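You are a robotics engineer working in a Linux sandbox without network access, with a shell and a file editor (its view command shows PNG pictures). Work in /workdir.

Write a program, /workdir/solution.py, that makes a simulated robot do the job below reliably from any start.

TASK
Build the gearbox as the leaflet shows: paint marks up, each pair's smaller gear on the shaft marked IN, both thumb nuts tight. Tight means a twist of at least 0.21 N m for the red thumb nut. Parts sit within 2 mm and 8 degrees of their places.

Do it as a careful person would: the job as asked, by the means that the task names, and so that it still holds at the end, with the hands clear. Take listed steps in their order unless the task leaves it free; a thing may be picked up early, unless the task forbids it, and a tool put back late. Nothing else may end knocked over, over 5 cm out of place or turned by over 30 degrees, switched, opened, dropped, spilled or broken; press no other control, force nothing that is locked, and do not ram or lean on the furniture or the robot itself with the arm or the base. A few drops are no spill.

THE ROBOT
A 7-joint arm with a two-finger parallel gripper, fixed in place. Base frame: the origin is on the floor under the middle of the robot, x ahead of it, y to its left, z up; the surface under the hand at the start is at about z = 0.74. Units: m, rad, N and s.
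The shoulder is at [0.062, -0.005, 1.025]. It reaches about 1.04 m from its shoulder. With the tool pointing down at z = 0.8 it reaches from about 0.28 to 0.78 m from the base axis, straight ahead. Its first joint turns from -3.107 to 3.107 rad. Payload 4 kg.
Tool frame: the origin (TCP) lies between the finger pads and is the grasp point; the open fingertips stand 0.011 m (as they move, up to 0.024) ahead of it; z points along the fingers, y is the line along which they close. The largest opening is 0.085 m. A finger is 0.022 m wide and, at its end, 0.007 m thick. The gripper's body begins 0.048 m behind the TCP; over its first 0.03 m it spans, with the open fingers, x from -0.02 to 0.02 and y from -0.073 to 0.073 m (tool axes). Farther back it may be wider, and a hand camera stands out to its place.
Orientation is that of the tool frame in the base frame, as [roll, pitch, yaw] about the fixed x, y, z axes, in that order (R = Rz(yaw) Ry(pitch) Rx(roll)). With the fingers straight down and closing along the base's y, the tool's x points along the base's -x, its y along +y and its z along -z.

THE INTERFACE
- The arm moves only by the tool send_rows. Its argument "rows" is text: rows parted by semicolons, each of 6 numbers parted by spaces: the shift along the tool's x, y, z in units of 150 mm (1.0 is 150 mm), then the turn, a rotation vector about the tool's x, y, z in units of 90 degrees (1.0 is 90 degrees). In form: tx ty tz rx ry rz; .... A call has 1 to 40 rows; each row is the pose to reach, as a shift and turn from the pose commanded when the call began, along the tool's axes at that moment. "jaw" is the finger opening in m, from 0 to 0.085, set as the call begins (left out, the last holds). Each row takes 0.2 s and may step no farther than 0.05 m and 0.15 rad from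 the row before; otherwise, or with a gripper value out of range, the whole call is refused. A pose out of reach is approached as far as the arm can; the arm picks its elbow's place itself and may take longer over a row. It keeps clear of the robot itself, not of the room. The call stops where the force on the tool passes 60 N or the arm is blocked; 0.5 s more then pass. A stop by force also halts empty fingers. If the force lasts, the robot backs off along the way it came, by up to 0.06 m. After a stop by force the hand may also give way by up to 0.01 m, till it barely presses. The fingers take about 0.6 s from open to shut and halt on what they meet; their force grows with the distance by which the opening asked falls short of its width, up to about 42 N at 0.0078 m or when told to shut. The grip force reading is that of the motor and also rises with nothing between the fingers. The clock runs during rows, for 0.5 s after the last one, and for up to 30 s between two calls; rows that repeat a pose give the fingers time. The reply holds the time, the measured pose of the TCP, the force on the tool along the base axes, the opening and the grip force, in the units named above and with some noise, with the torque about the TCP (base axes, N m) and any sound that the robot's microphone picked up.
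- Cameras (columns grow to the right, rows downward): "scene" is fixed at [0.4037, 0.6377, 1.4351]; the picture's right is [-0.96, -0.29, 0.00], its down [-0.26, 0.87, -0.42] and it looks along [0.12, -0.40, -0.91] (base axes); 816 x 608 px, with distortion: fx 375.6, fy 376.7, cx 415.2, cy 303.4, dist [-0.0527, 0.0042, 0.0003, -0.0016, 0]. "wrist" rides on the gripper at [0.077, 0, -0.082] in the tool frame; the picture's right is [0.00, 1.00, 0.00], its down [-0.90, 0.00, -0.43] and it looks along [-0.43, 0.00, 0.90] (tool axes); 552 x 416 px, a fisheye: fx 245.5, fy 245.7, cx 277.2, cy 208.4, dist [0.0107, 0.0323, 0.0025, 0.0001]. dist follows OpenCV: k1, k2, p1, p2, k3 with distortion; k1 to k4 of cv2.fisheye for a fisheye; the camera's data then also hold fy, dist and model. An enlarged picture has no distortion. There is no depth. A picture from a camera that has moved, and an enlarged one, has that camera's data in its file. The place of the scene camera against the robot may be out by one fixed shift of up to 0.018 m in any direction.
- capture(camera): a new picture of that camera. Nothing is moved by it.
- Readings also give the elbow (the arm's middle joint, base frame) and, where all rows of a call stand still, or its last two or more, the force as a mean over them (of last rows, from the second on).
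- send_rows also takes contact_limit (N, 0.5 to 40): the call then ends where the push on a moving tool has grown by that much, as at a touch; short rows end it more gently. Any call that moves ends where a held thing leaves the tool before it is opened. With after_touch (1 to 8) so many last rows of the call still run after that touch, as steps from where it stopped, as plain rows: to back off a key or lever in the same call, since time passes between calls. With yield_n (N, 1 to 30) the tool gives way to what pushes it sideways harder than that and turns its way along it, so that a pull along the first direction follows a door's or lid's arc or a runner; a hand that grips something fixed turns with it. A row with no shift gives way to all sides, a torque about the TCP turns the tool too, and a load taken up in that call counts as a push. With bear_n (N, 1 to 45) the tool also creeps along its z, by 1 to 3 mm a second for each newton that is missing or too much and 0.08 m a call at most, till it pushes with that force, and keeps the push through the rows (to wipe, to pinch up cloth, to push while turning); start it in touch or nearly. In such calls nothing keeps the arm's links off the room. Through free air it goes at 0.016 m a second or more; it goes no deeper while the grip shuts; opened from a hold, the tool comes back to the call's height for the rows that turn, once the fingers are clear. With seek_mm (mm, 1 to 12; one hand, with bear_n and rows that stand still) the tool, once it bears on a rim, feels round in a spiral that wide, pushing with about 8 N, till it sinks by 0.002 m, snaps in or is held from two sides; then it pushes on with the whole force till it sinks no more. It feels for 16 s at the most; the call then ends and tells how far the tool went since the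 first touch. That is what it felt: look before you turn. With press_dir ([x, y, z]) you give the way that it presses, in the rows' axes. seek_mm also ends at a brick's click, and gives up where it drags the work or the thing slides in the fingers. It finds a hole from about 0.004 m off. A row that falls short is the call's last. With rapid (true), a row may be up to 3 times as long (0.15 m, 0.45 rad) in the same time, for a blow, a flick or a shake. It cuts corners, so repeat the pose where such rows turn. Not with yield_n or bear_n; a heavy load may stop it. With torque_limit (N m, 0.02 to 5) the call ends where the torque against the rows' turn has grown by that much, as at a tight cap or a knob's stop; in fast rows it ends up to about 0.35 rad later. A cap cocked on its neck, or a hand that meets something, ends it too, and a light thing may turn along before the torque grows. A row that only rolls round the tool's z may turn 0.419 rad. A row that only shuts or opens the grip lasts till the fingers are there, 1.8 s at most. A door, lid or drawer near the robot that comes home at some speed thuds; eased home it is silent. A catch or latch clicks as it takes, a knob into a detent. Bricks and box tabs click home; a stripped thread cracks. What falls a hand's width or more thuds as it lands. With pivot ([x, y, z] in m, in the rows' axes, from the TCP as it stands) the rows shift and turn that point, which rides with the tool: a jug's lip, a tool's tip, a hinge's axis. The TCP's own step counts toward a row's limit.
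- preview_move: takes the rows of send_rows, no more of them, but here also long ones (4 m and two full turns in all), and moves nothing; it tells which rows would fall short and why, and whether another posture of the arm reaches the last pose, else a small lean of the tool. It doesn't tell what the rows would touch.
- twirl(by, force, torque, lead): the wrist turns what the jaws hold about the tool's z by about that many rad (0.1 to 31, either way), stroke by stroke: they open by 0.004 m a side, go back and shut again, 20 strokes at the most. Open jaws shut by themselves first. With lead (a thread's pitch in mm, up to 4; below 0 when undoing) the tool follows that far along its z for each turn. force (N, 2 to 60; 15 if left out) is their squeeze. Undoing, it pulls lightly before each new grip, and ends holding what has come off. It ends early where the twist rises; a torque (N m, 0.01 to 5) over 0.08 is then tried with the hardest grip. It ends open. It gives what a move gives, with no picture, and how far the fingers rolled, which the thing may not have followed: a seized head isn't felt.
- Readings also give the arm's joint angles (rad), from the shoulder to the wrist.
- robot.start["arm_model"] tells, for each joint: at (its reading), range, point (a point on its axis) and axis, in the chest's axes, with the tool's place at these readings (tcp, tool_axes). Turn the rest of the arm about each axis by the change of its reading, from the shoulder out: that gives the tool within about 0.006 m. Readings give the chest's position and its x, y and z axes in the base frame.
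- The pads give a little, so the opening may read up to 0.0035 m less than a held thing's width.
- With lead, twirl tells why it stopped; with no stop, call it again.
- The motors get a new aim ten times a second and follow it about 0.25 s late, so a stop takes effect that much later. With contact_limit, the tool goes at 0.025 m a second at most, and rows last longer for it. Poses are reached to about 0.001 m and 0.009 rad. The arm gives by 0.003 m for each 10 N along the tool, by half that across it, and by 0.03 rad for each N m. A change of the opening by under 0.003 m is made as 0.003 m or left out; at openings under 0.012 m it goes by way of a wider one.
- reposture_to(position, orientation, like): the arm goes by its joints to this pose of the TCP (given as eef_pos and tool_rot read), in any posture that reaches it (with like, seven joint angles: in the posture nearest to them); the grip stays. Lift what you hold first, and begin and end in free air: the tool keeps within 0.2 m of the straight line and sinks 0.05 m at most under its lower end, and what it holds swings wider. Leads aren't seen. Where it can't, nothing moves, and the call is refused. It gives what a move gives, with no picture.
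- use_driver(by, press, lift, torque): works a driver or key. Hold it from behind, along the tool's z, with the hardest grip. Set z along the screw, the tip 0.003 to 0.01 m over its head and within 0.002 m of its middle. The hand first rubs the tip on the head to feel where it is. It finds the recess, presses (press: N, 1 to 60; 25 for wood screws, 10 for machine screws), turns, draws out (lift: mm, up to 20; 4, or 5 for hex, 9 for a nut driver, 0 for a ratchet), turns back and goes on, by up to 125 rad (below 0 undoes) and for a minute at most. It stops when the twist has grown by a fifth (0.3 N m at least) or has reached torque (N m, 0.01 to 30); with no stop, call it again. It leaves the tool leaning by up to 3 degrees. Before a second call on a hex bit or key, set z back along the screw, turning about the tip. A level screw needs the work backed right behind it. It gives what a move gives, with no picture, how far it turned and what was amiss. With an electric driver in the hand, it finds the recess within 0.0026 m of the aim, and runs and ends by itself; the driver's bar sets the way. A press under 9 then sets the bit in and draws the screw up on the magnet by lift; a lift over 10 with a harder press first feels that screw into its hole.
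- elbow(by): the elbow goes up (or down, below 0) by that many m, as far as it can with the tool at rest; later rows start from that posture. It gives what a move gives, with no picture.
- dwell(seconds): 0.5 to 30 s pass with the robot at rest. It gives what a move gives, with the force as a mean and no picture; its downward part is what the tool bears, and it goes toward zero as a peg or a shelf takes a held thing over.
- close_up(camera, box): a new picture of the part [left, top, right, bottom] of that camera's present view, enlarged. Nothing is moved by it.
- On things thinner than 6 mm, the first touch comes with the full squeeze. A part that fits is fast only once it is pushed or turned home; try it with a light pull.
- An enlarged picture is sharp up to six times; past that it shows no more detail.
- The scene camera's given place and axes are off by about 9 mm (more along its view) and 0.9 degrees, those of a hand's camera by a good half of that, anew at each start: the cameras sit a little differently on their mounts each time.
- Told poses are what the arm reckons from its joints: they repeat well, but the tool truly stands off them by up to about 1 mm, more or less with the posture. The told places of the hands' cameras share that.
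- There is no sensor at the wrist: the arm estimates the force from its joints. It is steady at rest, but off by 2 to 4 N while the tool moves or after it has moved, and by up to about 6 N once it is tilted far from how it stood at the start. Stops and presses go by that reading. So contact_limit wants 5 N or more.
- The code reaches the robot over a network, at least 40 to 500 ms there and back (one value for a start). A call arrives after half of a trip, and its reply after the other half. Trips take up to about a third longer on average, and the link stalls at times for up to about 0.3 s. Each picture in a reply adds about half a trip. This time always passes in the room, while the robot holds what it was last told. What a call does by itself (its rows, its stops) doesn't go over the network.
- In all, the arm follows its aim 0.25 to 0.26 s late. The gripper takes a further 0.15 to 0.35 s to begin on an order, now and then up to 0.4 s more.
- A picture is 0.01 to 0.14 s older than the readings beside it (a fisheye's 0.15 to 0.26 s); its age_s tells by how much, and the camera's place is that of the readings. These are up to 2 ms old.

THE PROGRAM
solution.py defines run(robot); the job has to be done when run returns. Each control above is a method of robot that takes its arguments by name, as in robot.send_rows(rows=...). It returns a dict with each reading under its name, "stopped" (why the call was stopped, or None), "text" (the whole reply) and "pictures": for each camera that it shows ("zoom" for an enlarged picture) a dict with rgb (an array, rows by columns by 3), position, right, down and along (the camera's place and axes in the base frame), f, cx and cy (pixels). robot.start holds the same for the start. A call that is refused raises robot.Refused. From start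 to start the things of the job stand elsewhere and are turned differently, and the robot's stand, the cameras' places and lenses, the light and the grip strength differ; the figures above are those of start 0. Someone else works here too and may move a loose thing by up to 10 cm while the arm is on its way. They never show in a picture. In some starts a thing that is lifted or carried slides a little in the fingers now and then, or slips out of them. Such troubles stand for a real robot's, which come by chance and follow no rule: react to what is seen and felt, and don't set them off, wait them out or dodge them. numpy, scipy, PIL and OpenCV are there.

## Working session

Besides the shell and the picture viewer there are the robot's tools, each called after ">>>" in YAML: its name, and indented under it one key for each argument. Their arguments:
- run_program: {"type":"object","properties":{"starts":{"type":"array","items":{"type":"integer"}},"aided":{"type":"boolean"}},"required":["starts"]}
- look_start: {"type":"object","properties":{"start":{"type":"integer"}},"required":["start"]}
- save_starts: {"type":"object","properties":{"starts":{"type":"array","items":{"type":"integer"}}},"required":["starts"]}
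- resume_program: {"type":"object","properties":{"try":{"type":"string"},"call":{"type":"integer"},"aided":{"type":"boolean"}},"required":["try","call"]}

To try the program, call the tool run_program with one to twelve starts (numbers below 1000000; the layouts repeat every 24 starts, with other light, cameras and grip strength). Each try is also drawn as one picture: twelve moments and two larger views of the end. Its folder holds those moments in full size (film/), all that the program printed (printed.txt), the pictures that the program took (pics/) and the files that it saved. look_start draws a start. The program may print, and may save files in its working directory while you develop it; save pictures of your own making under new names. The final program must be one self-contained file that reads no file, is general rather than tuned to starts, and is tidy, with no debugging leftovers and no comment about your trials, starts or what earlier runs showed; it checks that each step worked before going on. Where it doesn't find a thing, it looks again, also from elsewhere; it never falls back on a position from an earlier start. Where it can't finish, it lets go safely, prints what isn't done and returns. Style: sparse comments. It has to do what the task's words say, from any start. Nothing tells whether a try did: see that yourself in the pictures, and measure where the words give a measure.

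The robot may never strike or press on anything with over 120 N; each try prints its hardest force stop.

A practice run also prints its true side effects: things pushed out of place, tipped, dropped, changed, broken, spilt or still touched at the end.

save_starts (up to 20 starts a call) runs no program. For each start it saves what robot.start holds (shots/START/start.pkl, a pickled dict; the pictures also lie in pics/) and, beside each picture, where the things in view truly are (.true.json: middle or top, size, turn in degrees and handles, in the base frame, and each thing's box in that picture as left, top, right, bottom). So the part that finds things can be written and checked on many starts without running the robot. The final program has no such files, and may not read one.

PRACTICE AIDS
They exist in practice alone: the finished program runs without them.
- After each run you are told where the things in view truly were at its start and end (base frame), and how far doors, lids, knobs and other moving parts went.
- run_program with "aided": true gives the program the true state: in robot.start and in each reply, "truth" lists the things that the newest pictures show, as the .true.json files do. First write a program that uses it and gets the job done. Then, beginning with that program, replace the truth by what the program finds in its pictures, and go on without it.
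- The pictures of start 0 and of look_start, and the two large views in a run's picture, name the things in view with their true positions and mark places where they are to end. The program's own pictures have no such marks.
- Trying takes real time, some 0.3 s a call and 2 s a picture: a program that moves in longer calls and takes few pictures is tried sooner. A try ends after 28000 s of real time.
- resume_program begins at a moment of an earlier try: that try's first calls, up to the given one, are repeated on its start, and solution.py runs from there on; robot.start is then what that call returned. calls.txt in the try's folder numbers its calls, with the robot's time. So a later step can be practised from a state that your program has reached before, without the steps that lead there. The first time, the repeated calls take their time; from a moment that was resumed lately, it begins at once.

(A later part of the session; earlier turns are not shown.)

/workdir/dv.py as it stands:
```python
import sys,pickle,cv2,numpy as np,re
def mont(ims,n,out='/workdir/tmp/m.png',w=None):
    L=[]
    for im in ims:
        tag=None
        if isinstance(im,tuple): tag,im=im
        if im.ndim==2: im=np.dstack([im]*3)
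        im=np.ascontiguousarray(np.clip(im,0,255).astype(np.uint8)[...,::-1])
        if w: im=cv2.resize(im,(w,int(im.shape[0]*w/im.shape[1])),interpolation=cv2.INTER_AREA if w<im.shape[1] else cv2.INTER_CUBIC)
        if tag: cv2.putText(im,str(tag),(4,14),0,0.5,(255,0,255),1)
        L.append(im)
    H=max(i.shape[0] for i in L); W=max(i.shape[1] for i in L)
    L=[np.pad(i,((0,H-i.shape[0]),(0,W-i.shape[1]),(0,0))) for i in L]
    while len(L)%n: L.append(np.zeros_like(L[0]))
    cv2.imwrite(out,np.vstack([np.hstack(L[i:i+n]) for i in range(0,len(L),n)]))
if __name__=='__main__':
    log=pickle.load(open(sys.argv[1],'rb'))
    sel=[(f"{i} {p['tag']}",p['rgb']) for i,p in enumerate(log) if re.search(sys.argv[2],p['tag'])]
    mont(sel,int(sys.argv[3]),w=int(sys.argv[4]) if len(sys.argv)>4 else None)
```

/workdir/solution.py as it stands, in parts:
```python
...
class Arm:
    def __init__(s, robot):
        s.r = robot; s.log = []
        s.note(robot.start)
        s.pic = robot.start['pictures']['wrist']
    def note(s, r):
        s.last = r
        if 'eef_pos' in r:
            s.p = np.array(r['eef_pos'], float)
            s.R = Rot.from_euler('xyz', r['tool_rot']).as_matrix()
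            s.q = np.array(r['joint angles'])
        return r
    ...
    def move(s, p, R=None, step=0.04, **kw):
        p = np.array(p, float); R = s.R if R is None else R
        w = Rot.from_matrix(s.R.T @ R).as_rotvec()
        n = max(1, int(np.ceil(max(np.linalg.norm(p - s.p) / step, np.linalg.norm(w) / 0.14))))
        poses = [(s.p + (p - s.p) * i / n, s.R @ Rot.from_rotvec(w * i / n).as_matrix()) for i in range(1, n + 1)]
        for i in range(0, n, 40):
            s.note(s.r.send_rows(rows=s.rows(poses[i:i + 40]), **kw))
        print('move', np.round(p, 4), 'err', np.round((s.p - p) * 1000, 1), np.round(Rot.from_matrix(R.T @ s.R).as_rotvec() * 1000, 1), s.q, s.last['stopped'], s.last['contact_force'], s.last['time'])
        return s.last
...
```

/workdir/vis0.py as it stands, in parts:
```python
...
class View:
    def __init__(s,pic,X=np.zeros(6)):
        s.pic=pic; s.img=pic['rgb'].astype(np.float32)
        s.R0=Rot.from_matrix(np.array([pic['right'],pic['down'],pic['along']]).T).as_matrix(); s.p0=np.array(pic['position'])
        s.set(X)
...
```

View /workdir/tmp/m.png

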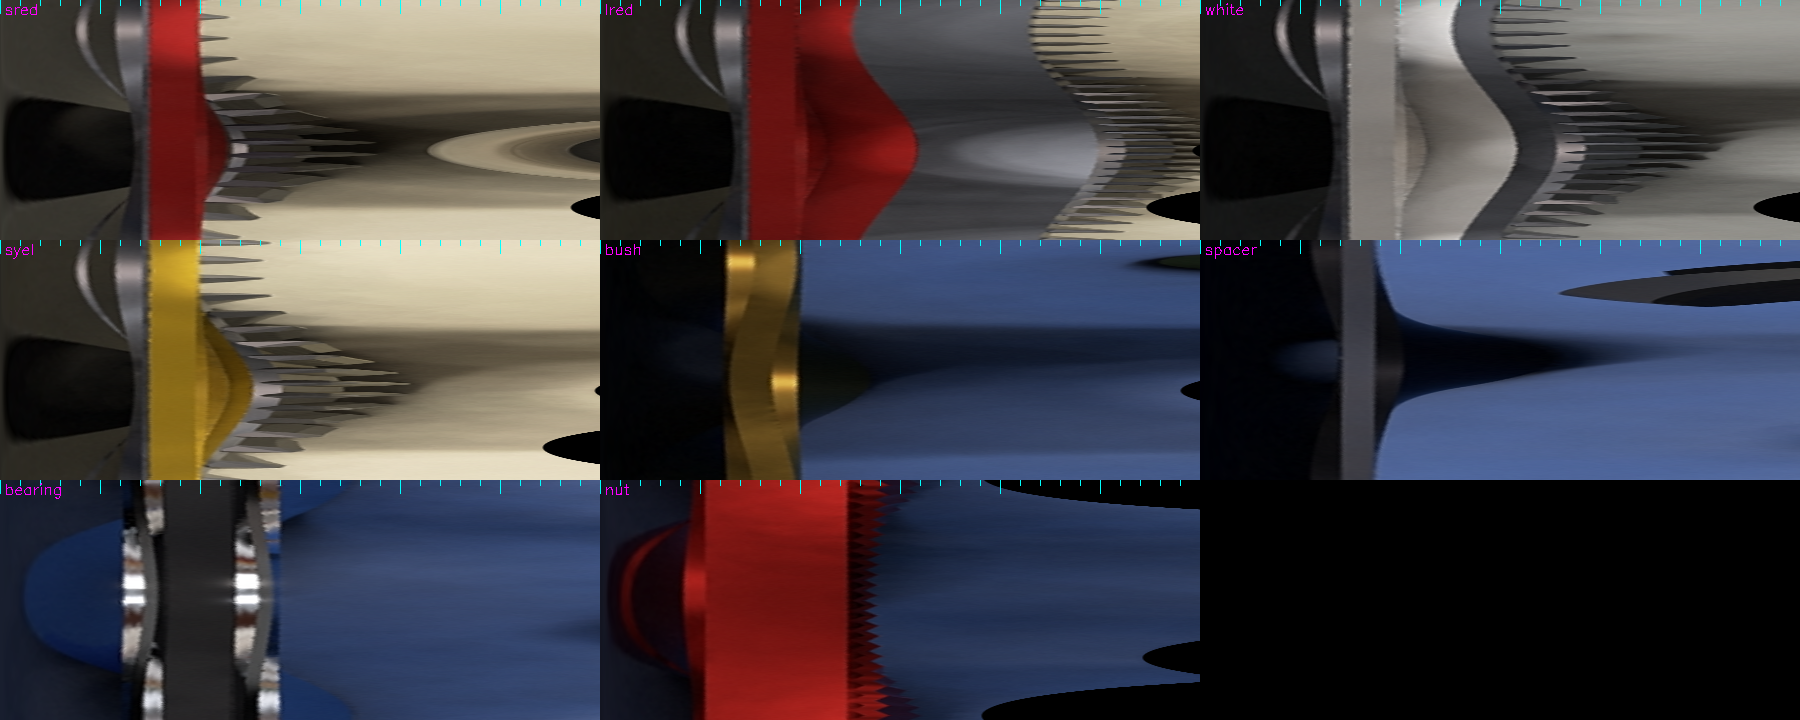

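View /workdir/runs/006_start7/film.png

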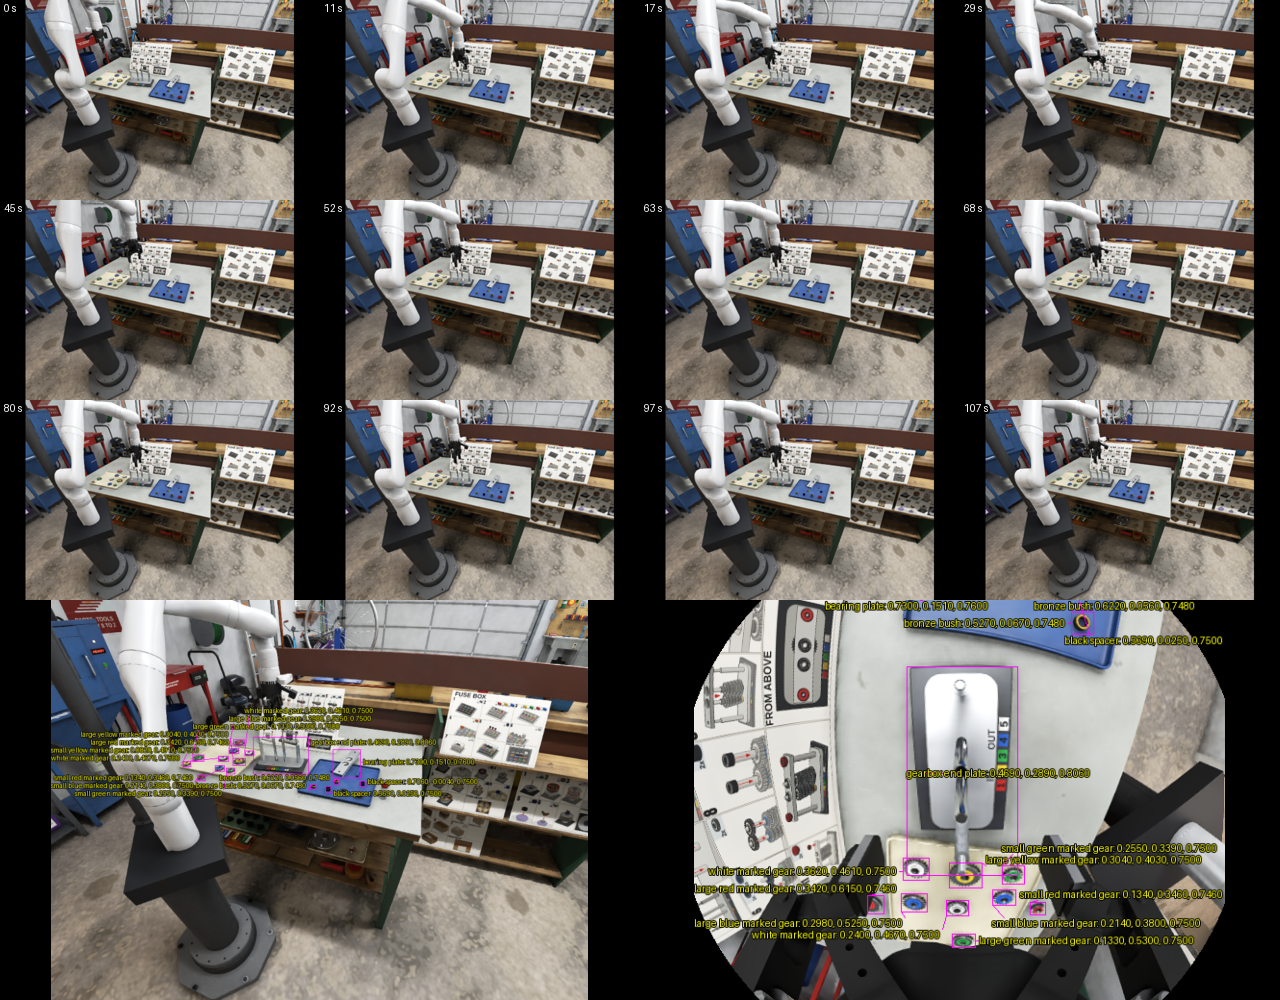

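```bash
cd /workdir; df -h . | tail -1; mkdir -p src; cat > src/a_core.py <<'E'
"""Builds the gearbox: bushes, five gear pairs, spacers, bearing plate, bearings, thumb nuts."""
import math
from dataclasses import dataclass

import cv2
import numpy as np
from scipy.ndimage import maximum_filter
from scipy.optimize import least_squares
from scipy.spatial.transform import Rotation

MM = 0.001
X, Y, Z = np.eye(3)
TABLE = 0.74
SHOULDER = np.array([0.06, 0.0, 1.025])
WRIST_TO_TCP = 0.31
ARM_SPAN = 0.715
CAMERA_AT = np.array([0.077, 0.0, -0.0821])
CAMERA_AXES = np.array([[0, -0.9028, -0.43], [1, 0, 0], [0, -0.43, 0.9028]])


class Trouble(Exception):
    """A step that could not be done."""


# ---------------------------------------------------------------- geometry

def turn(vector):
    return Rotation.from_rotvec(vector).as_matrix()


def turn_of(matrix):
    return Rotation.from_matrix(matrix).as_rotvec()


def wrap(angle):
    return (angle + math.pi) % math.tau - math.pi


def toward(angle):
    return np.stack([np.cos(angle), np.sin(angle), np.zeros_like(angle)], -1)


def at_height(point, z):
    return np.array([point[0], point[1], z])


def apart(a, b):
    return math.hypot(a[0] - b[0], a[1] - b[1])


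def azimuth(point):
    return math.atan2(point[1] - SHOULDER[1], point[0] - SHOULDER[0])


def pointing_down(heading):
    """Tool axes with the fingers down and the camera's side toward the heading."""
    return turn(heading * Z) @ np.diag([1.0, -1.0, -1.0])


def tip_length(opening):
    """How far the fingertips stand ahead of the TCP."""
    return np.interp(opening, [0.02, 0.04, 0.06, 0.085], [0.0242, 0.0225, 0.0187, 0.011])


def stretch(point, axes):
    return np.linalg.norm(point - WRIST_TO_TCP * axes[:, 2] - SHOULDER)


def within_reach(point, axes):
    """The axes, leant outward as far as the arm needs to reach the point."""
    hinge = np.cross(toward(azimuth(point)), Z)
    for angle in np.arange(0, 1.2, 0.01):
        leant = turn(angle * hinge) @ axes
        if stretch(point, leant) <= ARM_SPAN:
            break
    return leant


@dataclass
class Pose:
    p: np.ndarray
    R: np.ndarray

    def __call__(self, local):
        return self.p + np.asarray(local) @ self.R.T

    def __matmul__(self, other):
        return Pose(self(other.p), self.R @ other.R)

    def local(self, point):
        return (point - self.p) @ self.R

    def inverse(self):
        return Pose(-self.p @ self.R, self.R.T)

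    def nudged(self, change):
        return Pose(self(change[:3]), self.R @ turn(change[3:6]))

    @property
    def yaw(self):
        return math.atan2(self.R[1, 0], self.R[0, 0])

    @property
    def tilt(self):
        return math.acos(min(1.0, abs(self.R[2, 2])))


def level(point, yaw=0.0):
    return Pose(np.array(point, float), turn(yaw * Z))


def plane_grid(pose, half_x, half_y, step):
    x, y = np.meshgrid(np.arange(-round(half_x / step), round(half_x / step) + 1) * step,
                       np.arange(-round(half_y / step), round(half_y / step) + 1) * step)
    return pose(np.stack([x, y, 0 * x], -1))


# ---------------------------------------------------------------- pictures

def fisheye_pixels(lens, q):
    r = np.hypot(q[..., 0], q[..., 1])
    angle = np.arctan2(r, q[..., 2])
    scale = angle * np.polyval([*lens['dist'][::-1], 1], angle * angle) / np.maximum(r, 1e-12)
    return np.stack([lens['cx'] + lens['f'] * scale * q[..., 0], lens['cy'] + lens['fy'] * scale * q[..., 1]], -1)


class View:
    """A picture of the hand camera, with the error of its mount taken out."""

    def __init__(self, picture, mount):
        self.lens = picture
        self.image = np.asarray(picture['rgb'], np.float32)
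        axes = np.array([picture['right'], picture['down'], picture['along']]).T
        self.told = Pose(np.array(picture['position'], float), turn(turn_of(axes)))
        self.tool = self.told @ Pose(CAMERA_AT, turn(turn_of(CAMERA_AXES))).inverse()
        self.eye = self.told.nudged(mount)

    def pixels(self, points):
        q = self.eye.local(points)
        if self.lens.get('model') == 'fisheye':
            return fisheye_pixels(self.lens, q)
        return q[..., :2] / np.maximum(q[..., 2:], MM) * self.lens['f'] + [self.lens['cx'], self.lens['cy']]

    def colours(self, points):
        uv = self.pixels(points).astype(np.float32)
        return cv2.remap(self.image, uv[..., 0], uv[..., 1], cv2.INTER_LINEAR, borderMode=cv2.BORDER_REPLICATE)

    def shows(self, points, border=4):
        uv = self.pixels(points)
        return ((uv > border) & (uv < np.array(self.image.shape[1::-1]) - 1 - border)).all(-1)


def tones(colours):
    """Colours on a scale on which an edge counts about the same in light and in shade."""
    return np.sqrt(colours + 10)


def circle(radius, z=0.0, x=0.0, count=48):
    """Outline points as rows of place, normal and tangent."""
    normal = toward(np.arange(count) * math.tau / count)
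    return np.stack([[x, 0, z] + radius * normal, normal, np.cross(Z, normal)], 1)


def segment(a, b, normal, count):
    along = np.subtract(b, a) / math.dist(a, b)
    return np.stack([np.linspace(a, b, count), np.tile(normal, (count, 1)), np.tile(along, (count, 1))], 1)


def rectangle(half_x, half_y, corner, counts, centre=(0, 0, 0)):
    sides = []
    for s in (-1, 1):
        sides.append(segment(centre + s * half_y * Y - (half_x - corner) * X,
                             centre + s * half_y * Y + (half_x - corner) * X, s * Y, counts[0]))
        sides.append(segment(centre + s * half_x * X - (half_y - corner) * Y,
                             centre + s * half_x * X + (half_y - corner) * Y, s * X, counts[1]))
    return np.concatenate(sides)


def flanks(x, radius, low, high, eye, count):
    """The two side lines of an upright rod as seen from the eye."""
    bearing = math.atan2(eye[1], eye[0] - x)
    spread = math.acos(min(1.0, radius / math.hypot(eye[0] - x, eye[1])))
    return np.concatenate([segment(x * X + radius * n + low * Z, x * X + radius * n + high * Z, n, count)
                           for n in toward(np.array([bearing - spread, bearing + spread]))])


class Edges:
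    """The picture's edges that lie within reach of an outline."""

    def __init__(self, view, pose, outline, reach):
        steps = np.linspace(-reach, reach, 21)
        place, normal, tangent = outline.transpose(1, 0, 2)
        across = tones(view.colours(pose(place[:, None] + normal[:, None] * steps[:, None])))
        across = cv2.GaussianBlur(across, (5, 1), 0.8)
        slope = np.linalg.norm(across[:, 2:] - across[:, :-2], axis=2)
        peak = np.clip(slope.argmax(1), 1, slope.shape[1] - 2)
        a, b, c = (slope[np.arange(len(peak)), peak + k] for k in (-1, 0, 1))
        shift = np.clip(0.5 * (a - c) / np.minimum(a - 2 * b + c, -1e-6), -1, 1)
        edge = pose(place + normal * ((peak + 1 + shift) * reach / 10 - reach)[:, None])
        good = (b >= a) & (b >= c) & (b > 0.15) & view.shows(edge)
        along = view.pixels(edge + 0.1 * MM * tangent @ pose.R.T) - view.pixels(edge)
        along /= np.maximum(np.linalg.norm(along, axis=1, keepdims=True), 1e-9)
        self.view, self.size = view, len(outline)
        self.place, self.uv = place[good], view.pixels(edge)[good]
        self.normal = along[good, ::-1] * [1, -1]

    def misfit(self, pose):
        return ((self.view.pixels(pose(self.place)) - self.uv) * self.normal).sum(1)

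    def share(self, pose, tolerance=1.0):
        return np.count_nonzero(np.abs(self.misfit(pose)) < tolerance) / self.size


def solve(misfit, count):
    return least_squares(misfit, np.zeros(count), loss='cauchy', f_scale=0.7, x_scale=MM, max_nfev=15).x


def fit(views, pose, outline, reaches, slack):
    """Fits an outline to pictures. Slack is the give of the pose along and about its own axes."""
    slack = np.array(slack, float)
    free = np.eye(6)[slack > 0]
    for reach in reaches:
        found = [Edges(view, pose, outline(view, pose) if callable(outline) else outline, reach) for view in views]

        def misfit(change):
            moved = pose.nudged(change @ free)
            return np.concatenate([e.misfit(moved) for e in found] + [change / slack[slack > 0]])

        pose = pose.nudged(solve(misfit, len(free)) @ free)
    return pose, found


def share_of(found, pose, tolerance=1.0):
    return np.mean([edges.share(pose, tolerance) for edges in found])


# ---------------------------------------------------------------- the arm

class Arm:
    def __init__(self, robot):
        self.robot = robot
        self.lens = robot.start['pictures']['wrist']
        self.mount = np.zeros(6)
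        self.read(robot.start)
        self.aim = self.pose

    def read(self, reply):
        self.reply = reply
        self.pose = Pose(np.array(reply['eef_pos'], float), Rotation.from_euler('xyz', reply['tool_rot']).as_matrix())
        self.opening = reply['opening']
        self.force = np.array(reply['contact_force'], float)
        return reply

    def special(self, name, **options):
        reply = self.read(getattr(self.robot, name)(**options))
        self.aim = self.pose
        return reply

    def send(self, poses, **options):
        """Runs through the poses; tells whether it got to the end."""
        for first in range(0, len(poses), 40):
            batch = poses[first:first + 40]
            rows = [np.r_[self.aim.local(q.p) / 0.15, turn_of(self.aim.R.T @ q.R) / (math.pi / 2)] for q in batch]
            text = '; '.join(' '.join(f'{value:.5f}' for value in row) for row in rows)
            self.read(self.robot.send_rows(rows=text, **options))
            error = np.r_[batch[-1].local(self.pose.p), turn_of(batch[-1].R.T @ self.pose.R)]
            if self.reply['stopped'] or np.linalg.norm(error[:3]) > 6 * MM:
                self.aim = self.pose
                return False
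            # The commanded pose is not told, so its estimate is drawn toward the measured one.
            self.aim = batch[-1].nudged(0.3 * error)
        return True

    def line(self, point, axes=None, step=0.03, **options):
        start = self.aim
        spin = turn_of(start.R.T @ (start.R if axes is None else axes))
        count = max(1, math.ceil(max(math.dist(point, start.p) / step, np.linalg.norm(spin) / 0.12)))
        return self.send([Pose(start.p + (point - start.p) * t, start.R @ turn(spin * t))
                          for t in np.arange(1, count + 1) / count], **options)

    def travel(self, point, axes, **options):
        """A straight move that turns the hand the way its last joint allows and leans where reach needs it."""
        start = self.aim
        swing, lean = zip(*(self.swing_and_lean(q) for q in (start, Pose(point, axes))))
        rough = max(math.dist(point, start.p) / 0.035, abs(swing[1] - swing[0]) / 0.13, 1)
        for count in range(math.ceil(rough), 400):
            poses = [start]
            for t in np.arange(1, count + 1) / count:
                p = start.p + (point - start.p) * t
                R = turn(lean[0] + (lean[1] - lean[0]) * t) @ pointing_down(
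                    azimuth(p) + swing[0] + (swing[1] - swing[0]) * t)
                poses.append(Pose(p, R if t == 1 and stretch(p, R) < ARM_SPAN + 0.012 else within_reach(p, R)))
            if all(np.linalg.norm(turn_of(a.R.T @ b.R)) < 0.14 for a, b in zip(poses, poses[1:])):
                break
        return self.send(poses[1:], **options)

    @staticmethod
    def swing_and_lean(pose):
        hinge = np.cross(-Z, pose.R[:, 2])
        lean = hinge * pose.tilt / max(np.linalg.norm(hinge), 1e-9)
        return wrap(Pose(pose.p, turn(-lean) @ pose.R).yaw - azimuth(pose.p)), lean

    def wait(self, rows=1, **options):
        return self.send([self.aim] * rows, **options)

    def whole_view(self):
        return View(self.read(self.robot.capture(camera='wrist'))['pictures']['wrist'], self.mount)

    def zoom(self, points, margin=0.0):
        """An enlarged picture that holds the points and the margin round them."""
        eye = (self.pose @ Pose(CAMERA_AT, CAMERA_AXES)).nudged(self.mount)
        around = np.atleast_2d(points)[:, None] + margin * np.r_[eye.R.T[:2], -eye.R.T[:2]]
        uv = fisheye_pixels(self.lens, eye.local(around.reshape(-1, 3)))
        size = np.array(self.lens['rgb'].shape[1::-1])
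        half = np.clip(np.ptp(uv, axis=0).max() / 2, 46, 175)
        middle = np.clip((uv.min(0) + uv.max(0)) / 2, half, size - half)
        box = [int(value) for value in (*(middle - half), *(middle + half))]
        return View(self.read(self.robot.close_up(camera='wrist', box=box))['pictures']['zoom'], self.mount)

E
cat > src/b_gearbox.py <<'E'

# ---------------------------------------------------------------- the end plate
# Its frame: origin in the middle of the dark base's top, x from IN to OUT, the numbered squares at -y.

BASE_TOP = 12 * MM
SHAFT_X, SHAFT_TOP = 19.8 * MM, 120 * MM
PILLAR_X, PILLAR_TOP, STUD_TOP = 82 * MM, 94 * MM, 119 * MM
FLOOR = 11 * MM
SQUARES = np.array([[x, -51, 0] for x in (-40, -20, 0, 20, 40)]) * MM
BASE_OUTLINE = np.concatenate([rectangle(109.4 * MM, 59.4 * MM, 6 * MM, (24, 14))]
                              + [rectangle(8 * MM, 6 * MM, 1.5 * MM, (5, 4), square) for square in SQUARES])
BOX_CORNERS = np.array([[x, y, z] for x in (-1, 1) for y, z in ((-60, 0), (60, 0), (0, 120))]) * [0.1, MM, MM]


def rod_outline(view, box, x):
    """The top and sides of the shaft or stud at x."""
    eye = box.local(view.eye.p)
    if abs(x) < 0.05:
        return np.concatenate([circle(4.5 * MM, SHAFT_TOP, x, 36), flanks(x, 6 * MM, 0.095, 0.116, eye, 10)])
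    return np.concatenate([circle(3 * MM, STUD_TOP, x, 24), flanks(x, 4 * MM, 0.107, 0.117, eye, 8)])


def end_plate_outline(view, box):
    return np.concatenate([BASE_OUTLINE] + [rod_outline(view, box, x) for x in (-PILLAR_X, -SHAFT_X, SHAFT_X, PILLAR_X)])


def find_squares(view, centre, half):
    """The end plate's pose from its row of red, yellow, green and blue squares, and how clear they are."""
    grid = plane_grid(level(at_height(centre, TABLE + BASE_TOP)), half, half, MM)
    r, g, b = cv2.blur(view.colours(grid), (5, 5)).transpose(2, 0, 1)
    brightest = np.maximum(np.maximum(r, g), b) + 25
    strengths = [r - np.maximum(g, b), np.minimum(r, g) - b - np.abs(r - g), g - np.maximum(r, b), b - np.maximum(r, g)]
    maps = []
    for strength in strengths:
        mask = np.clip(strength / brightest / 0.2, 0, 1) * view.shows(grid).astype(np.float32)
        maps.append(cv2.blur(mask, (11, 11)) - cv2.blur(mask, (35, 35)))
    best = (0.0, None)
    for yaw in np.radians(np.arange(0, 360, 2)):
        total = 0
        for colour, square in zip(maps, SQUARES):
            shift = np.c_[np.eye(2), -toward(yaw)[:2] * square[0] / MM]
            total = total + cv2.warpAffine(colour, shift, colour.shape[::-1])
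        cell = np.unravel_index(total.argmax(), total.shape)
        if total[cell] > best[0]:
            best = (total[cell], level(grid[cell] - turn(yaw * Z) @ SQUARES[2], yaw))
    return best[1], best[0] / 4


def fit_end_plate(view, guess):
    """The end plate as this picture alone shows it, or None."""
    box, _ = find_squares(view, guess(SQUARES[2]), 0.075)
    if box is None:
        return None
    box, _ = fit([view], box, BASE_OUTLINE, (5 * MM, 3 * MM), (0.01, 0.01, 0.01, 0, 0, 0.1))
    slack = (0.01, 0.01, 0.01, 0.02, 0.02, 0.02)
    box, _ = fit([view], box, BASE_OUTLINE, (2 * MM, 1.5 * MM), slack)
    box, found = fit([view], box, end_plate_outline, (1.5 * MM, 1.2 * MM, MM), slack)
    return (box, found[0]) if found[0].share(box) > 0.45 else None


def solve_mount(sightings):
    """The camera mount's error and the end plate's pose that agree with all sightings."""
    start = level(sightings[0][0].p, sightings[0][0].yaw)

    def misfit(x):
        box = start.nudged(x[6:])
        for _, edges in sightings:
            edges.view.eye = edges.view.told.nudged(x[:6])
        priors = [x[:3] / 0.01, x[3:6] / 0.02, x[9:11] / 0.001, [(box.p[2] - TABLE - BASE_TOP) / 0.0002]]
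        return np.concatenate([edges.misfit(box) for _, edges in sightings] + priors)

    x = least_squares(misfit, np.zeros(12), x_scale=MM, loss='soft_l1').x
    x = least_squares(misfit, x, x_scale=MM, loss='cauchy').x
    return x[:6], start.nudged(x[6:]), np.median(np.abs(misfit(x)))

E
cat > src/t_survey.py <<'E'

import pickle
def run(robot):
    arm = Arm(robot); log = []
    def keep(tag, v):
        p = dict(v.lens); p.update(tag=tag, truth=arm.reply.get('truth')); log.append(p); return v
    try:
        p = toward(0.5) * 0.45 + SHOULDER * [1, 1, 0] + 1.02 * Z
        arm.line(at_height(arm.aim.p, 1.05))
        arm.travel(p, pointing_down(0.5))
        print(arm.reply['joint angles'], arm.reply['time'])
        arm.special('elbow', by=0.3)
        print(arm.reply['joint angles'], arm.reply['time'], arm.reply['text'][-200:])
        v = keep('first', arm.whole_view())
        box, sc = find_squares(v, p + 0.05 * toward(0.5), 0.35)
        print('first', box.p, math.degrees(box.yaw), sc)
        S = []
        for x, y, z, h, lean in ((-0.03, -0.05, 0.20, 150, 0), (0, -0.11, 0.17, 90, 0), (0.03, -0.05, 0.20, 20, 0), (0.0, -0.03, 0.17, 0, -0.25), (0.04, -0.07, 0.19, -20, 0.3)):
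            pt = box([x, y, z])
            arm.travel(pt, pointing_down(box.yaw + math.radians(h)) @ turn(lean * Y)); arm.wait()
            v = keep('cal', arm.zoom(box(BOX_CORNERS), 0.01))
            s = fit_end_plate(v, box)
            print(s and (s[0].p, s[0].yaw, s[0].tilt, s[1].share(s[0])), arm.reply['joint angles'])
            if s: S.append(s)
        arm.mount, box, err = solve_mount(S)
        print('mount', arm.mount, box.p, math.degrees(box.yaw), turn_of(box.R), err)
        log.append(dict(tag='cal_result', mount=arm.mount, p=box.p, R=box.R, truth=robot.start.get('truth')))
        arm.line(at_height(arm.aim.p, 1.04))
        for side in (-1, 1):
            c = box([0.3 * side, -0.02, 0])
            h = azimuth(c)
            R = pointing_down(h) @ turn(0.1 * Y)
            pt = at_height(c, 1.14) - R @ CAMERA_AT
            ok = arm.travel(pt, R); arm.wait()
            print('survey', ok, arm.pose.p - pt, arm.pose.tilt, arm.reply['joint angles'], arm.reply['stopped'])
            keep('whole', arm.whole_view())
            for b in ([130, 5, 297, 172], [255, 5, 422, 172], [130, 125, 297, 292], [255, 125, 422, 292]):
                keep('tile', View(arm.read(robot.close_up(camera='wrist', box=b))['pictures']['zoom'], arm.mount))
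    finally:
        pickle.dump(log, open('log.pkl', 'wb'))
E
cat src/a_core.py src/b_gearbox.py src/t_survey.py > solution.py
```

```text
/dev/vda        252G  1.8G   80G   3% /
```

>>> run_program:
  starts: [1,17]
  aided: true

```text
start 1: the program crashed; ended at 8 s after 4 calls; force stops 0; side effects: none; picture: runs/007_start1/film.png
truly, at the start (base frame, m): gearbox end plate middle [0.569, 0.261, 0.806], turned -45.0 degrees; bronze bush middle [0.633, 0.032, 0.748], turned -45.0 degrees; bronze bush middle [0.67, 0.055, 0.748], turned -112.0 degrees; small red marked gear middle [0.291, 0.337, 0.75], turned 131.0 degrees; large red marked gear middle [0.341, 0.553, 0.75], turned -45.0 degrees; small yellow marked gear middle [0.262, 0.426, 0.75], turned 9.0 degrees; large yellow marked gear middle [0.41, 0.368, 0.75], turned -45.0 degrees; small green marked gear middle [0.361, 0.304, 0.75], turned -45.0 degrees; large green marked gear middle [0.163, 0.39, 0.746], turned -98.0 degrees; small blue marked gear middle [0.217, 0.326, 0.746], turned -25.0 degrees; large blue marked gear middle [0.404, 0.489, 0.75], turned -45.0 degrees; white marked gear middle [0.225, 0.603, 0.746], turned -148.0 degrees; white marked gear middle [0.499, 0.424, 0.75], turned 148.0 degrees; black spacer middle [0.675, -0.01, 0.75], turned -45.0 degrees; black spacer middle [0.769, -0.033, 0.75], turned -45.0 degrees; bearing plate middle [0.855, 0.128, 0.758], turned 44.0 degrees
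truly, at the end (base frame, m): gearbox end plate middle [0.569, 0.261, 0.806], turned -45.0 degrees; bronze bush middle [0.633, 0.032, 0.748], turned -45.0 degrees; bronze bush middle [0.67, 0.055, 0.748], turned -112.0 degrees; small red marked gear middle [0.291, 0.337, 0.75], turned 131.0 degrees; large red marked gear middle [0.341, 0.553, 0.75], turned -45.0 degrees; small yellow marked gear middle [0.262, 0.426, 0.75], turned 9.0 degrees; large yellow marked gear middle [0.41, 0.368, 0.75], turned -45.0 degrees; small green marked gear middle [0.361, 0.304, 0.75], turned -45.0 degrees; large green marked gear middle [0.163, 0.39, 0.746], turned -98.0 degrees; small blue marked gear middle [0.217, 0.326, 0.746], turned -25.0 degrees; large blue marked gear middle [0.404, 0.489, 0.75], turned -45.0 degrees; white marked gear middle [0.225, 0.603, 0.746], turned -148.0 degrees; white marked gear middle [0.499, 0.424, 0.75], turned 148.0 degrees; black spacer middle [0.675, -0.01, 0.75], turned -45.0 degrees; black spacer middle [0.769, -0.033, 0.75], turned -45.0 degrees; bearing plate middle [0.855, 0.128, 0.758], turned 44.0 degrees
[0.885, 0.389, 0.569, 1.508, -0.213, 1.309, 0.206] 5.8
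[0.567, 0.361, 0.099, 1.497, -0.037, 1.286, 0.042] 7.6 .286, 0.042]
elbow: [0.1893, 0.075, 1.4178]
out of reach, approached as far as the arm can: row 1
chest position: [0.0, -0.0001, 1.0247]
chest axes: [[1.0, 0.0, 0.0], [0.0, 1.0, 0.0], [0.0, 0.0, 1.0]]
Traceback (most recent call last):
  File "solution.py", line 408, in run
    v = keep('first', arm.whole_view())
                      ~~~~~~~~~~~~~~^^
  File "solution.py", line 307, in whole_view
    return View(self.read(self.robot.capture(camera='wrist'))['pictures']['wrist'], self.mount)
                ~~~~~~~~~^^^^^^^^^^^^^^^^^^^^^^^^^^^^^^^^^^^^
  File "solution.py", line 249, in read
    self.pose = Pose(np.array(reply['eef_pos'], float), Rotation.from_euler('xyz', reply['tool_rot']).as_matrix())
                              ~~~~~^^^^^^^^^^^
KeyError: 'eef_pos'

start 17: the program crashed; ended at 7 s after 4 calls; force stops 0; side effects: none; picture: runs/007_start17/film.png
truly, at the start (base frame, m): gearbox end plate middle [0.556, 0.37, 0.806], turned -43.0 degrees; bronze bush middle [0.598, 0.138, 0.748], turned -45.0 degrees; bronze bush middle [0.81, 0.006, 0.744], turned -150.0 degrees; small red marked gear middle [0.177, 0.52, 0.75], turned 4.0 degrees; large red marked gear middle [0.334, 0.648, 0.75], turned 117.0 degrees; small yellow marked gear middle [0.201, 0.421, 0.746], turned -95.0 degrees; large yellow marked gear middle [0.375, 0.474, 0.75], turned -45.0 degrees; small green marked gear middle [0.325, 0.41, 0.75], turned -45.0 degrees; large green marked gear middle [0.262, 0.593, 0.75], turned -42.0 degrees; small blue marked gear middle [0.105, 0.58, 0.746], turned -148.0 degrees; large blue marked gear middle [0.419, 0.699, 0.746], turned -37.0 degrees; white marked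 gear middle [0.311, 0.537, 0.75], turned -45.0 degrees; white marked gear middle [0.457, 0.512, 0.75], turned 126.0 degrees; black spacer middle [0.64, 0.096, 0.75], turned -45.0 degrees; black spacer middle [0.78, 0.108, 0.75], turned 46.0 degrees; bearing plate middle [0.838, 0.231, 0.757], turned -122.0 degrees
truly, at the end (base frame, m): gearbox end plate middle [0.556, 0.37, 0.806], turned -43.0 degrees; bronze bush middle [0.598, 0.138, 0.748], turned -45.0 degrees; bronze bush middle [0.81, 0.006, 0.744], turned -150.0 degrees; small red marked gear middle [0.177, 0.52, 0.75], turned 4.0 degrees; large red marked gear middle [0.334, 0.648, 0.75], turned 117.0 degrees; small yellow marked gear middle [0.201, 0.421, 0.746], turned -95.0 degrees; large yellow marked gear middle [0.375, 0.474, 0.75], turned -45.0 degrees; small green marked gear middle [0.325, 0.41, 0.75], turned -45.0 degrees; large green marked gear middle [0.262, 0.593, 0.75], turned -42.0 degrees; small blue marked gear middle [0.105, 0.58, 0.746], turned -148.0 degrees; large blue marked gear middle [0.419, 0.699, 0.746], turned -37.0 degrees; white marked gear middle [0.311, 0.537, 0.75], turned -45.0 degrees; white marked gear middle [0.457, 0.512, 0.75], turned 126.0 degrees; black spacer middle [0.64, 0.096, 0.75], turned -45.0 degrees; black spacer middle [0.78, 0.108, 0.75], turned 46.0 degrees; bearing plate middle [0.838, 0.231, 0.757], turned -122.0 degrees
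[0.761, 0.368, 0.384, 1.51, -0.141, 1.292, 0.138] 5.7
[0.763, 0.367, 0.382, 1.51, -0.141, 1.292, 0.14] 6.6 2, 0.14]
elbow: [0.1751, 0.1018, 1.4171]
out of reach, approached as far as the arm can: row 1
chest position: [0.0001, -0.0002, 1.0249]
chest axes: [[1.0, 0.0, 0.0], [0.0, 1.0, 0.0], [0.0, 0.0, 1.0]]
Traceback (most recent call last):
  File "solution.py", line 408, in run
    v = keep('first', arm.whole_view())
                      ~~~~~~~~~~~~~~^^
  File "solution.py", line 307, in whole_view
    return View(self.read(self.robot.capture(camera='wrist'))['pictures']['wrist'], self.mount)
                ~~~~~~~~~^^^^^^^^^^^^^^^^^^^^^^^^^^^^^^^^^^^^
  File "solution.py", line 249, in read
    self.pose = Pose(np.array(reply['eef_pos'], float), Rotation.from_euler('xyz', reply['tool_rot']).as_matrix())
                              ~~~~~^^^^^^^^^^^
KeyError: 'eef_pos'
```

```bash
cd /workdir; sed -i "s/View(self.read(self.robot.capture(camera='wrist'))\['pictures'\]/View(self.robot.capture(camera='wrist')['pictures']/; s/View(self.read(self.robot.close_up(camera='wrist', box=box))\['pictures'\]/View(self.robot.close_up(camera='wrist', box=box)['pictures']/" src/a_core.py
python3 - <<'E'
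s=open('/workdir/src/t_survey.py').read()
s=s.replace("View(arm.read(robot.close_up(camera='wrist', box=b))['pictures']","View(robot.close_up(camera='wrist', box=b)['pictures']")
s=s.replace("""        print(arm.reply['joint angles'], arm.reply['time'])
        arm.special('elbow', by=0.3)
        print(arm.reply['joint angles'], arm.reply['time'], arm.reply['text'][-200:])
""","""        arm.special('reposture_to', position=list(p), orientation=[math.pi, 0, 0.5], like=[0.5, 0.37, 0, 1.5, 0, 1.28, 0])
        print(arm.reply['joint angles'], arm.reply['time'], arm.reply['stopped'])
""")
s=s.replace("    try:\n","    out = open('out.txt', 'w')\n    def print(*a): out.write(' '.join(str(x) for x in a) + '\\n'); out.flush()\n    try:\n")
open('/workdir/src/t_survey.py','w').write(s)
E
cat src/a_core.py src/b_gearbox.py src/t_survey.py > solution.py
```

```text
(no output)
```

>>> run_program:
  starts: [17]
  aided: true

```text
start 17: the program ran to its end; ended at 40 s after 34 calls; force stops 0; side effects: none; picture: runs/008_start17/film.png
truly, at the start (base frame, m): gearbox end plate middle [0.556, 0.37, 0.806], turned -43.0 degrees; bronze bush middle [0.598, 0.138, 0.748], turned -45.0 degrees; bronze bush middle [0.81, 0.006, 0.744], turned -150.0 degrees; small red marked gear middle [0.177, 0.52, 0.75], turned 4.0 degrees; large red marked gear middle [0.334, 0.648, 0.75], turned 117.0 degrees; small yellow marked gear middle [0.201, 0.421, 0.746], turned -95.0 degrees; large yellow marked gear middle [0.375, 0.474, 0.75], turned -45.0 degrees; small green marked gear middle [0.325, 0.41, 0.75], turned -45.0 degrees; large green marked gear middle [0.262, 0.593, 0.75], turned -42.0 degrees; small blue marked gear middle [0.105, 0.58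, 0.746], turned -148.0 degrees; large blue marked gear middle [0.419, 0.699, 0.746], turned -37.0 degrees; white marked gear middle [0.311, 0.537, 0.75], turned -45.0 degrees; white marked gear middle [0.457, 0.512, 0.75], turned 126.0 degrees; black spacer middle [0.64, 0.096, 0.75], turned -45.0 degrees; black spacer middle [0.78, 0.108, 0.75], turned 46.0 degrees; bearing plate middle [0.838, 0.231, 0.757], turned -122.0 degrees
truly, at the end (base frame, m): gearbox end plate middle [0.556, 0.37, 0.806], turned -43.0 degrees; bronze bush middle [0.598, 0.138, 0.748], turned -45.0 degrees; bronze bush middle [0.81, 0.006, 0.744], turned -150.0 degrees; small red marked gear middle [0.177, 0.52, 0.75], turned 4.0 degrees; large red marked gear middle [0.334, 0.648, 0.75], turned 117.0 degrees; small yellow marked gear middle [0.201, 0.421, 0.746], turned -95.0 degrees; large yellow marked gear middle [0.375, 0.474, 0.75], turned -45.0 degrees; small green marked gear middle [0.325, 0.41, 0.75], turned -45.0 degrees; large green marked gear middle [0.262, 0.593, 0.75], turned -42.0 degrees; small blue marked gear middle [0.105, 0.58, 0.746], turned -148.0 degrees; large blue marked gear middle [0.419, 0.699, 0.746], turned -37.0 degrees; white marked gear middle [0.311, 0.537, 0.75], turned -45.0 degrees; white marked gear middle [0.457, 0.512, 0.75], turned 126.0 degrees; black spacer middle [0.64, 0.096, 0.75], turned -45.0 degrees; black spacer middle [0.78, 0.108, 0.75], turned 46.0 degrees; bearing plate middle [0.838, 0.231, 0.757], turned -122.0 degrees
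```

```bash
cd /workdir; cat runs/008_start17/out.txt; python3 dv.py runs/008_start17/log.pkl 'first|cal$|whole|tile' 4 450
```

```text
[0.51, 0.358, 0.019, 1.501, -0.007, 1.279, 0.012] 7.6 None
first [0.55191694 0.37661316 0.752     ] -41.99999999999999 0.6525011
None [0.536, 0.707, -0.3, 1.169, 0.199, 1.299, 1.058]
(array([0.55049432, 0.37088306, 0.74751682]), -0.7408237286430598, 0.010182861435308494, np.float64(0.5251396648044693)) [0.574, 0.588, -0.059, 1.457, 0.033, 1.096, 0.201]
None [0.7, 0.71, 0.237, 1.134, -0.161, 1.312, -0.86]
(array([0.5516974 , 0.37406721, 0.75454919]), -0.7505069345649582, 0.01394252740100428, np.float64(0.4748603351955307)) [0.611, 0.824, 0.209, 1.04, -0.391, 1.401, -1.105]
(array([0.54891641, 0.38272352, 0.75442483]), -0.7363503288444961, 0.02935502411412313, np.float64(0.49162011173184356)) [0.981, 0.752, 0.525, 1.203, -0.052, 1.285, -1.644]
mount [ 0.00174998 -0.00824929  0.01449342  0.01198609 -0.00618425 -0.02396795] [0.55199056 0.37554282 0.73714198] -41.82218800293151 [ 0.01005468 -0.00352976 -0.72992964] 0.9435294494586781
survey True [-5.56103622e-04  9.09959361e-05 -6.22984949e-04] 0.09600182372543878 [1.08, 0.515, -0.11, 1.166, 0.058, 1.367, -0.042] None
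survey True [-2.30758122e-05  8.60179157e-04 -2.29849489e-05] 0.10101251365293465 [0.274, 0.827, 0.176, 0.588, -0.136, 1.63, 0.054] None
```

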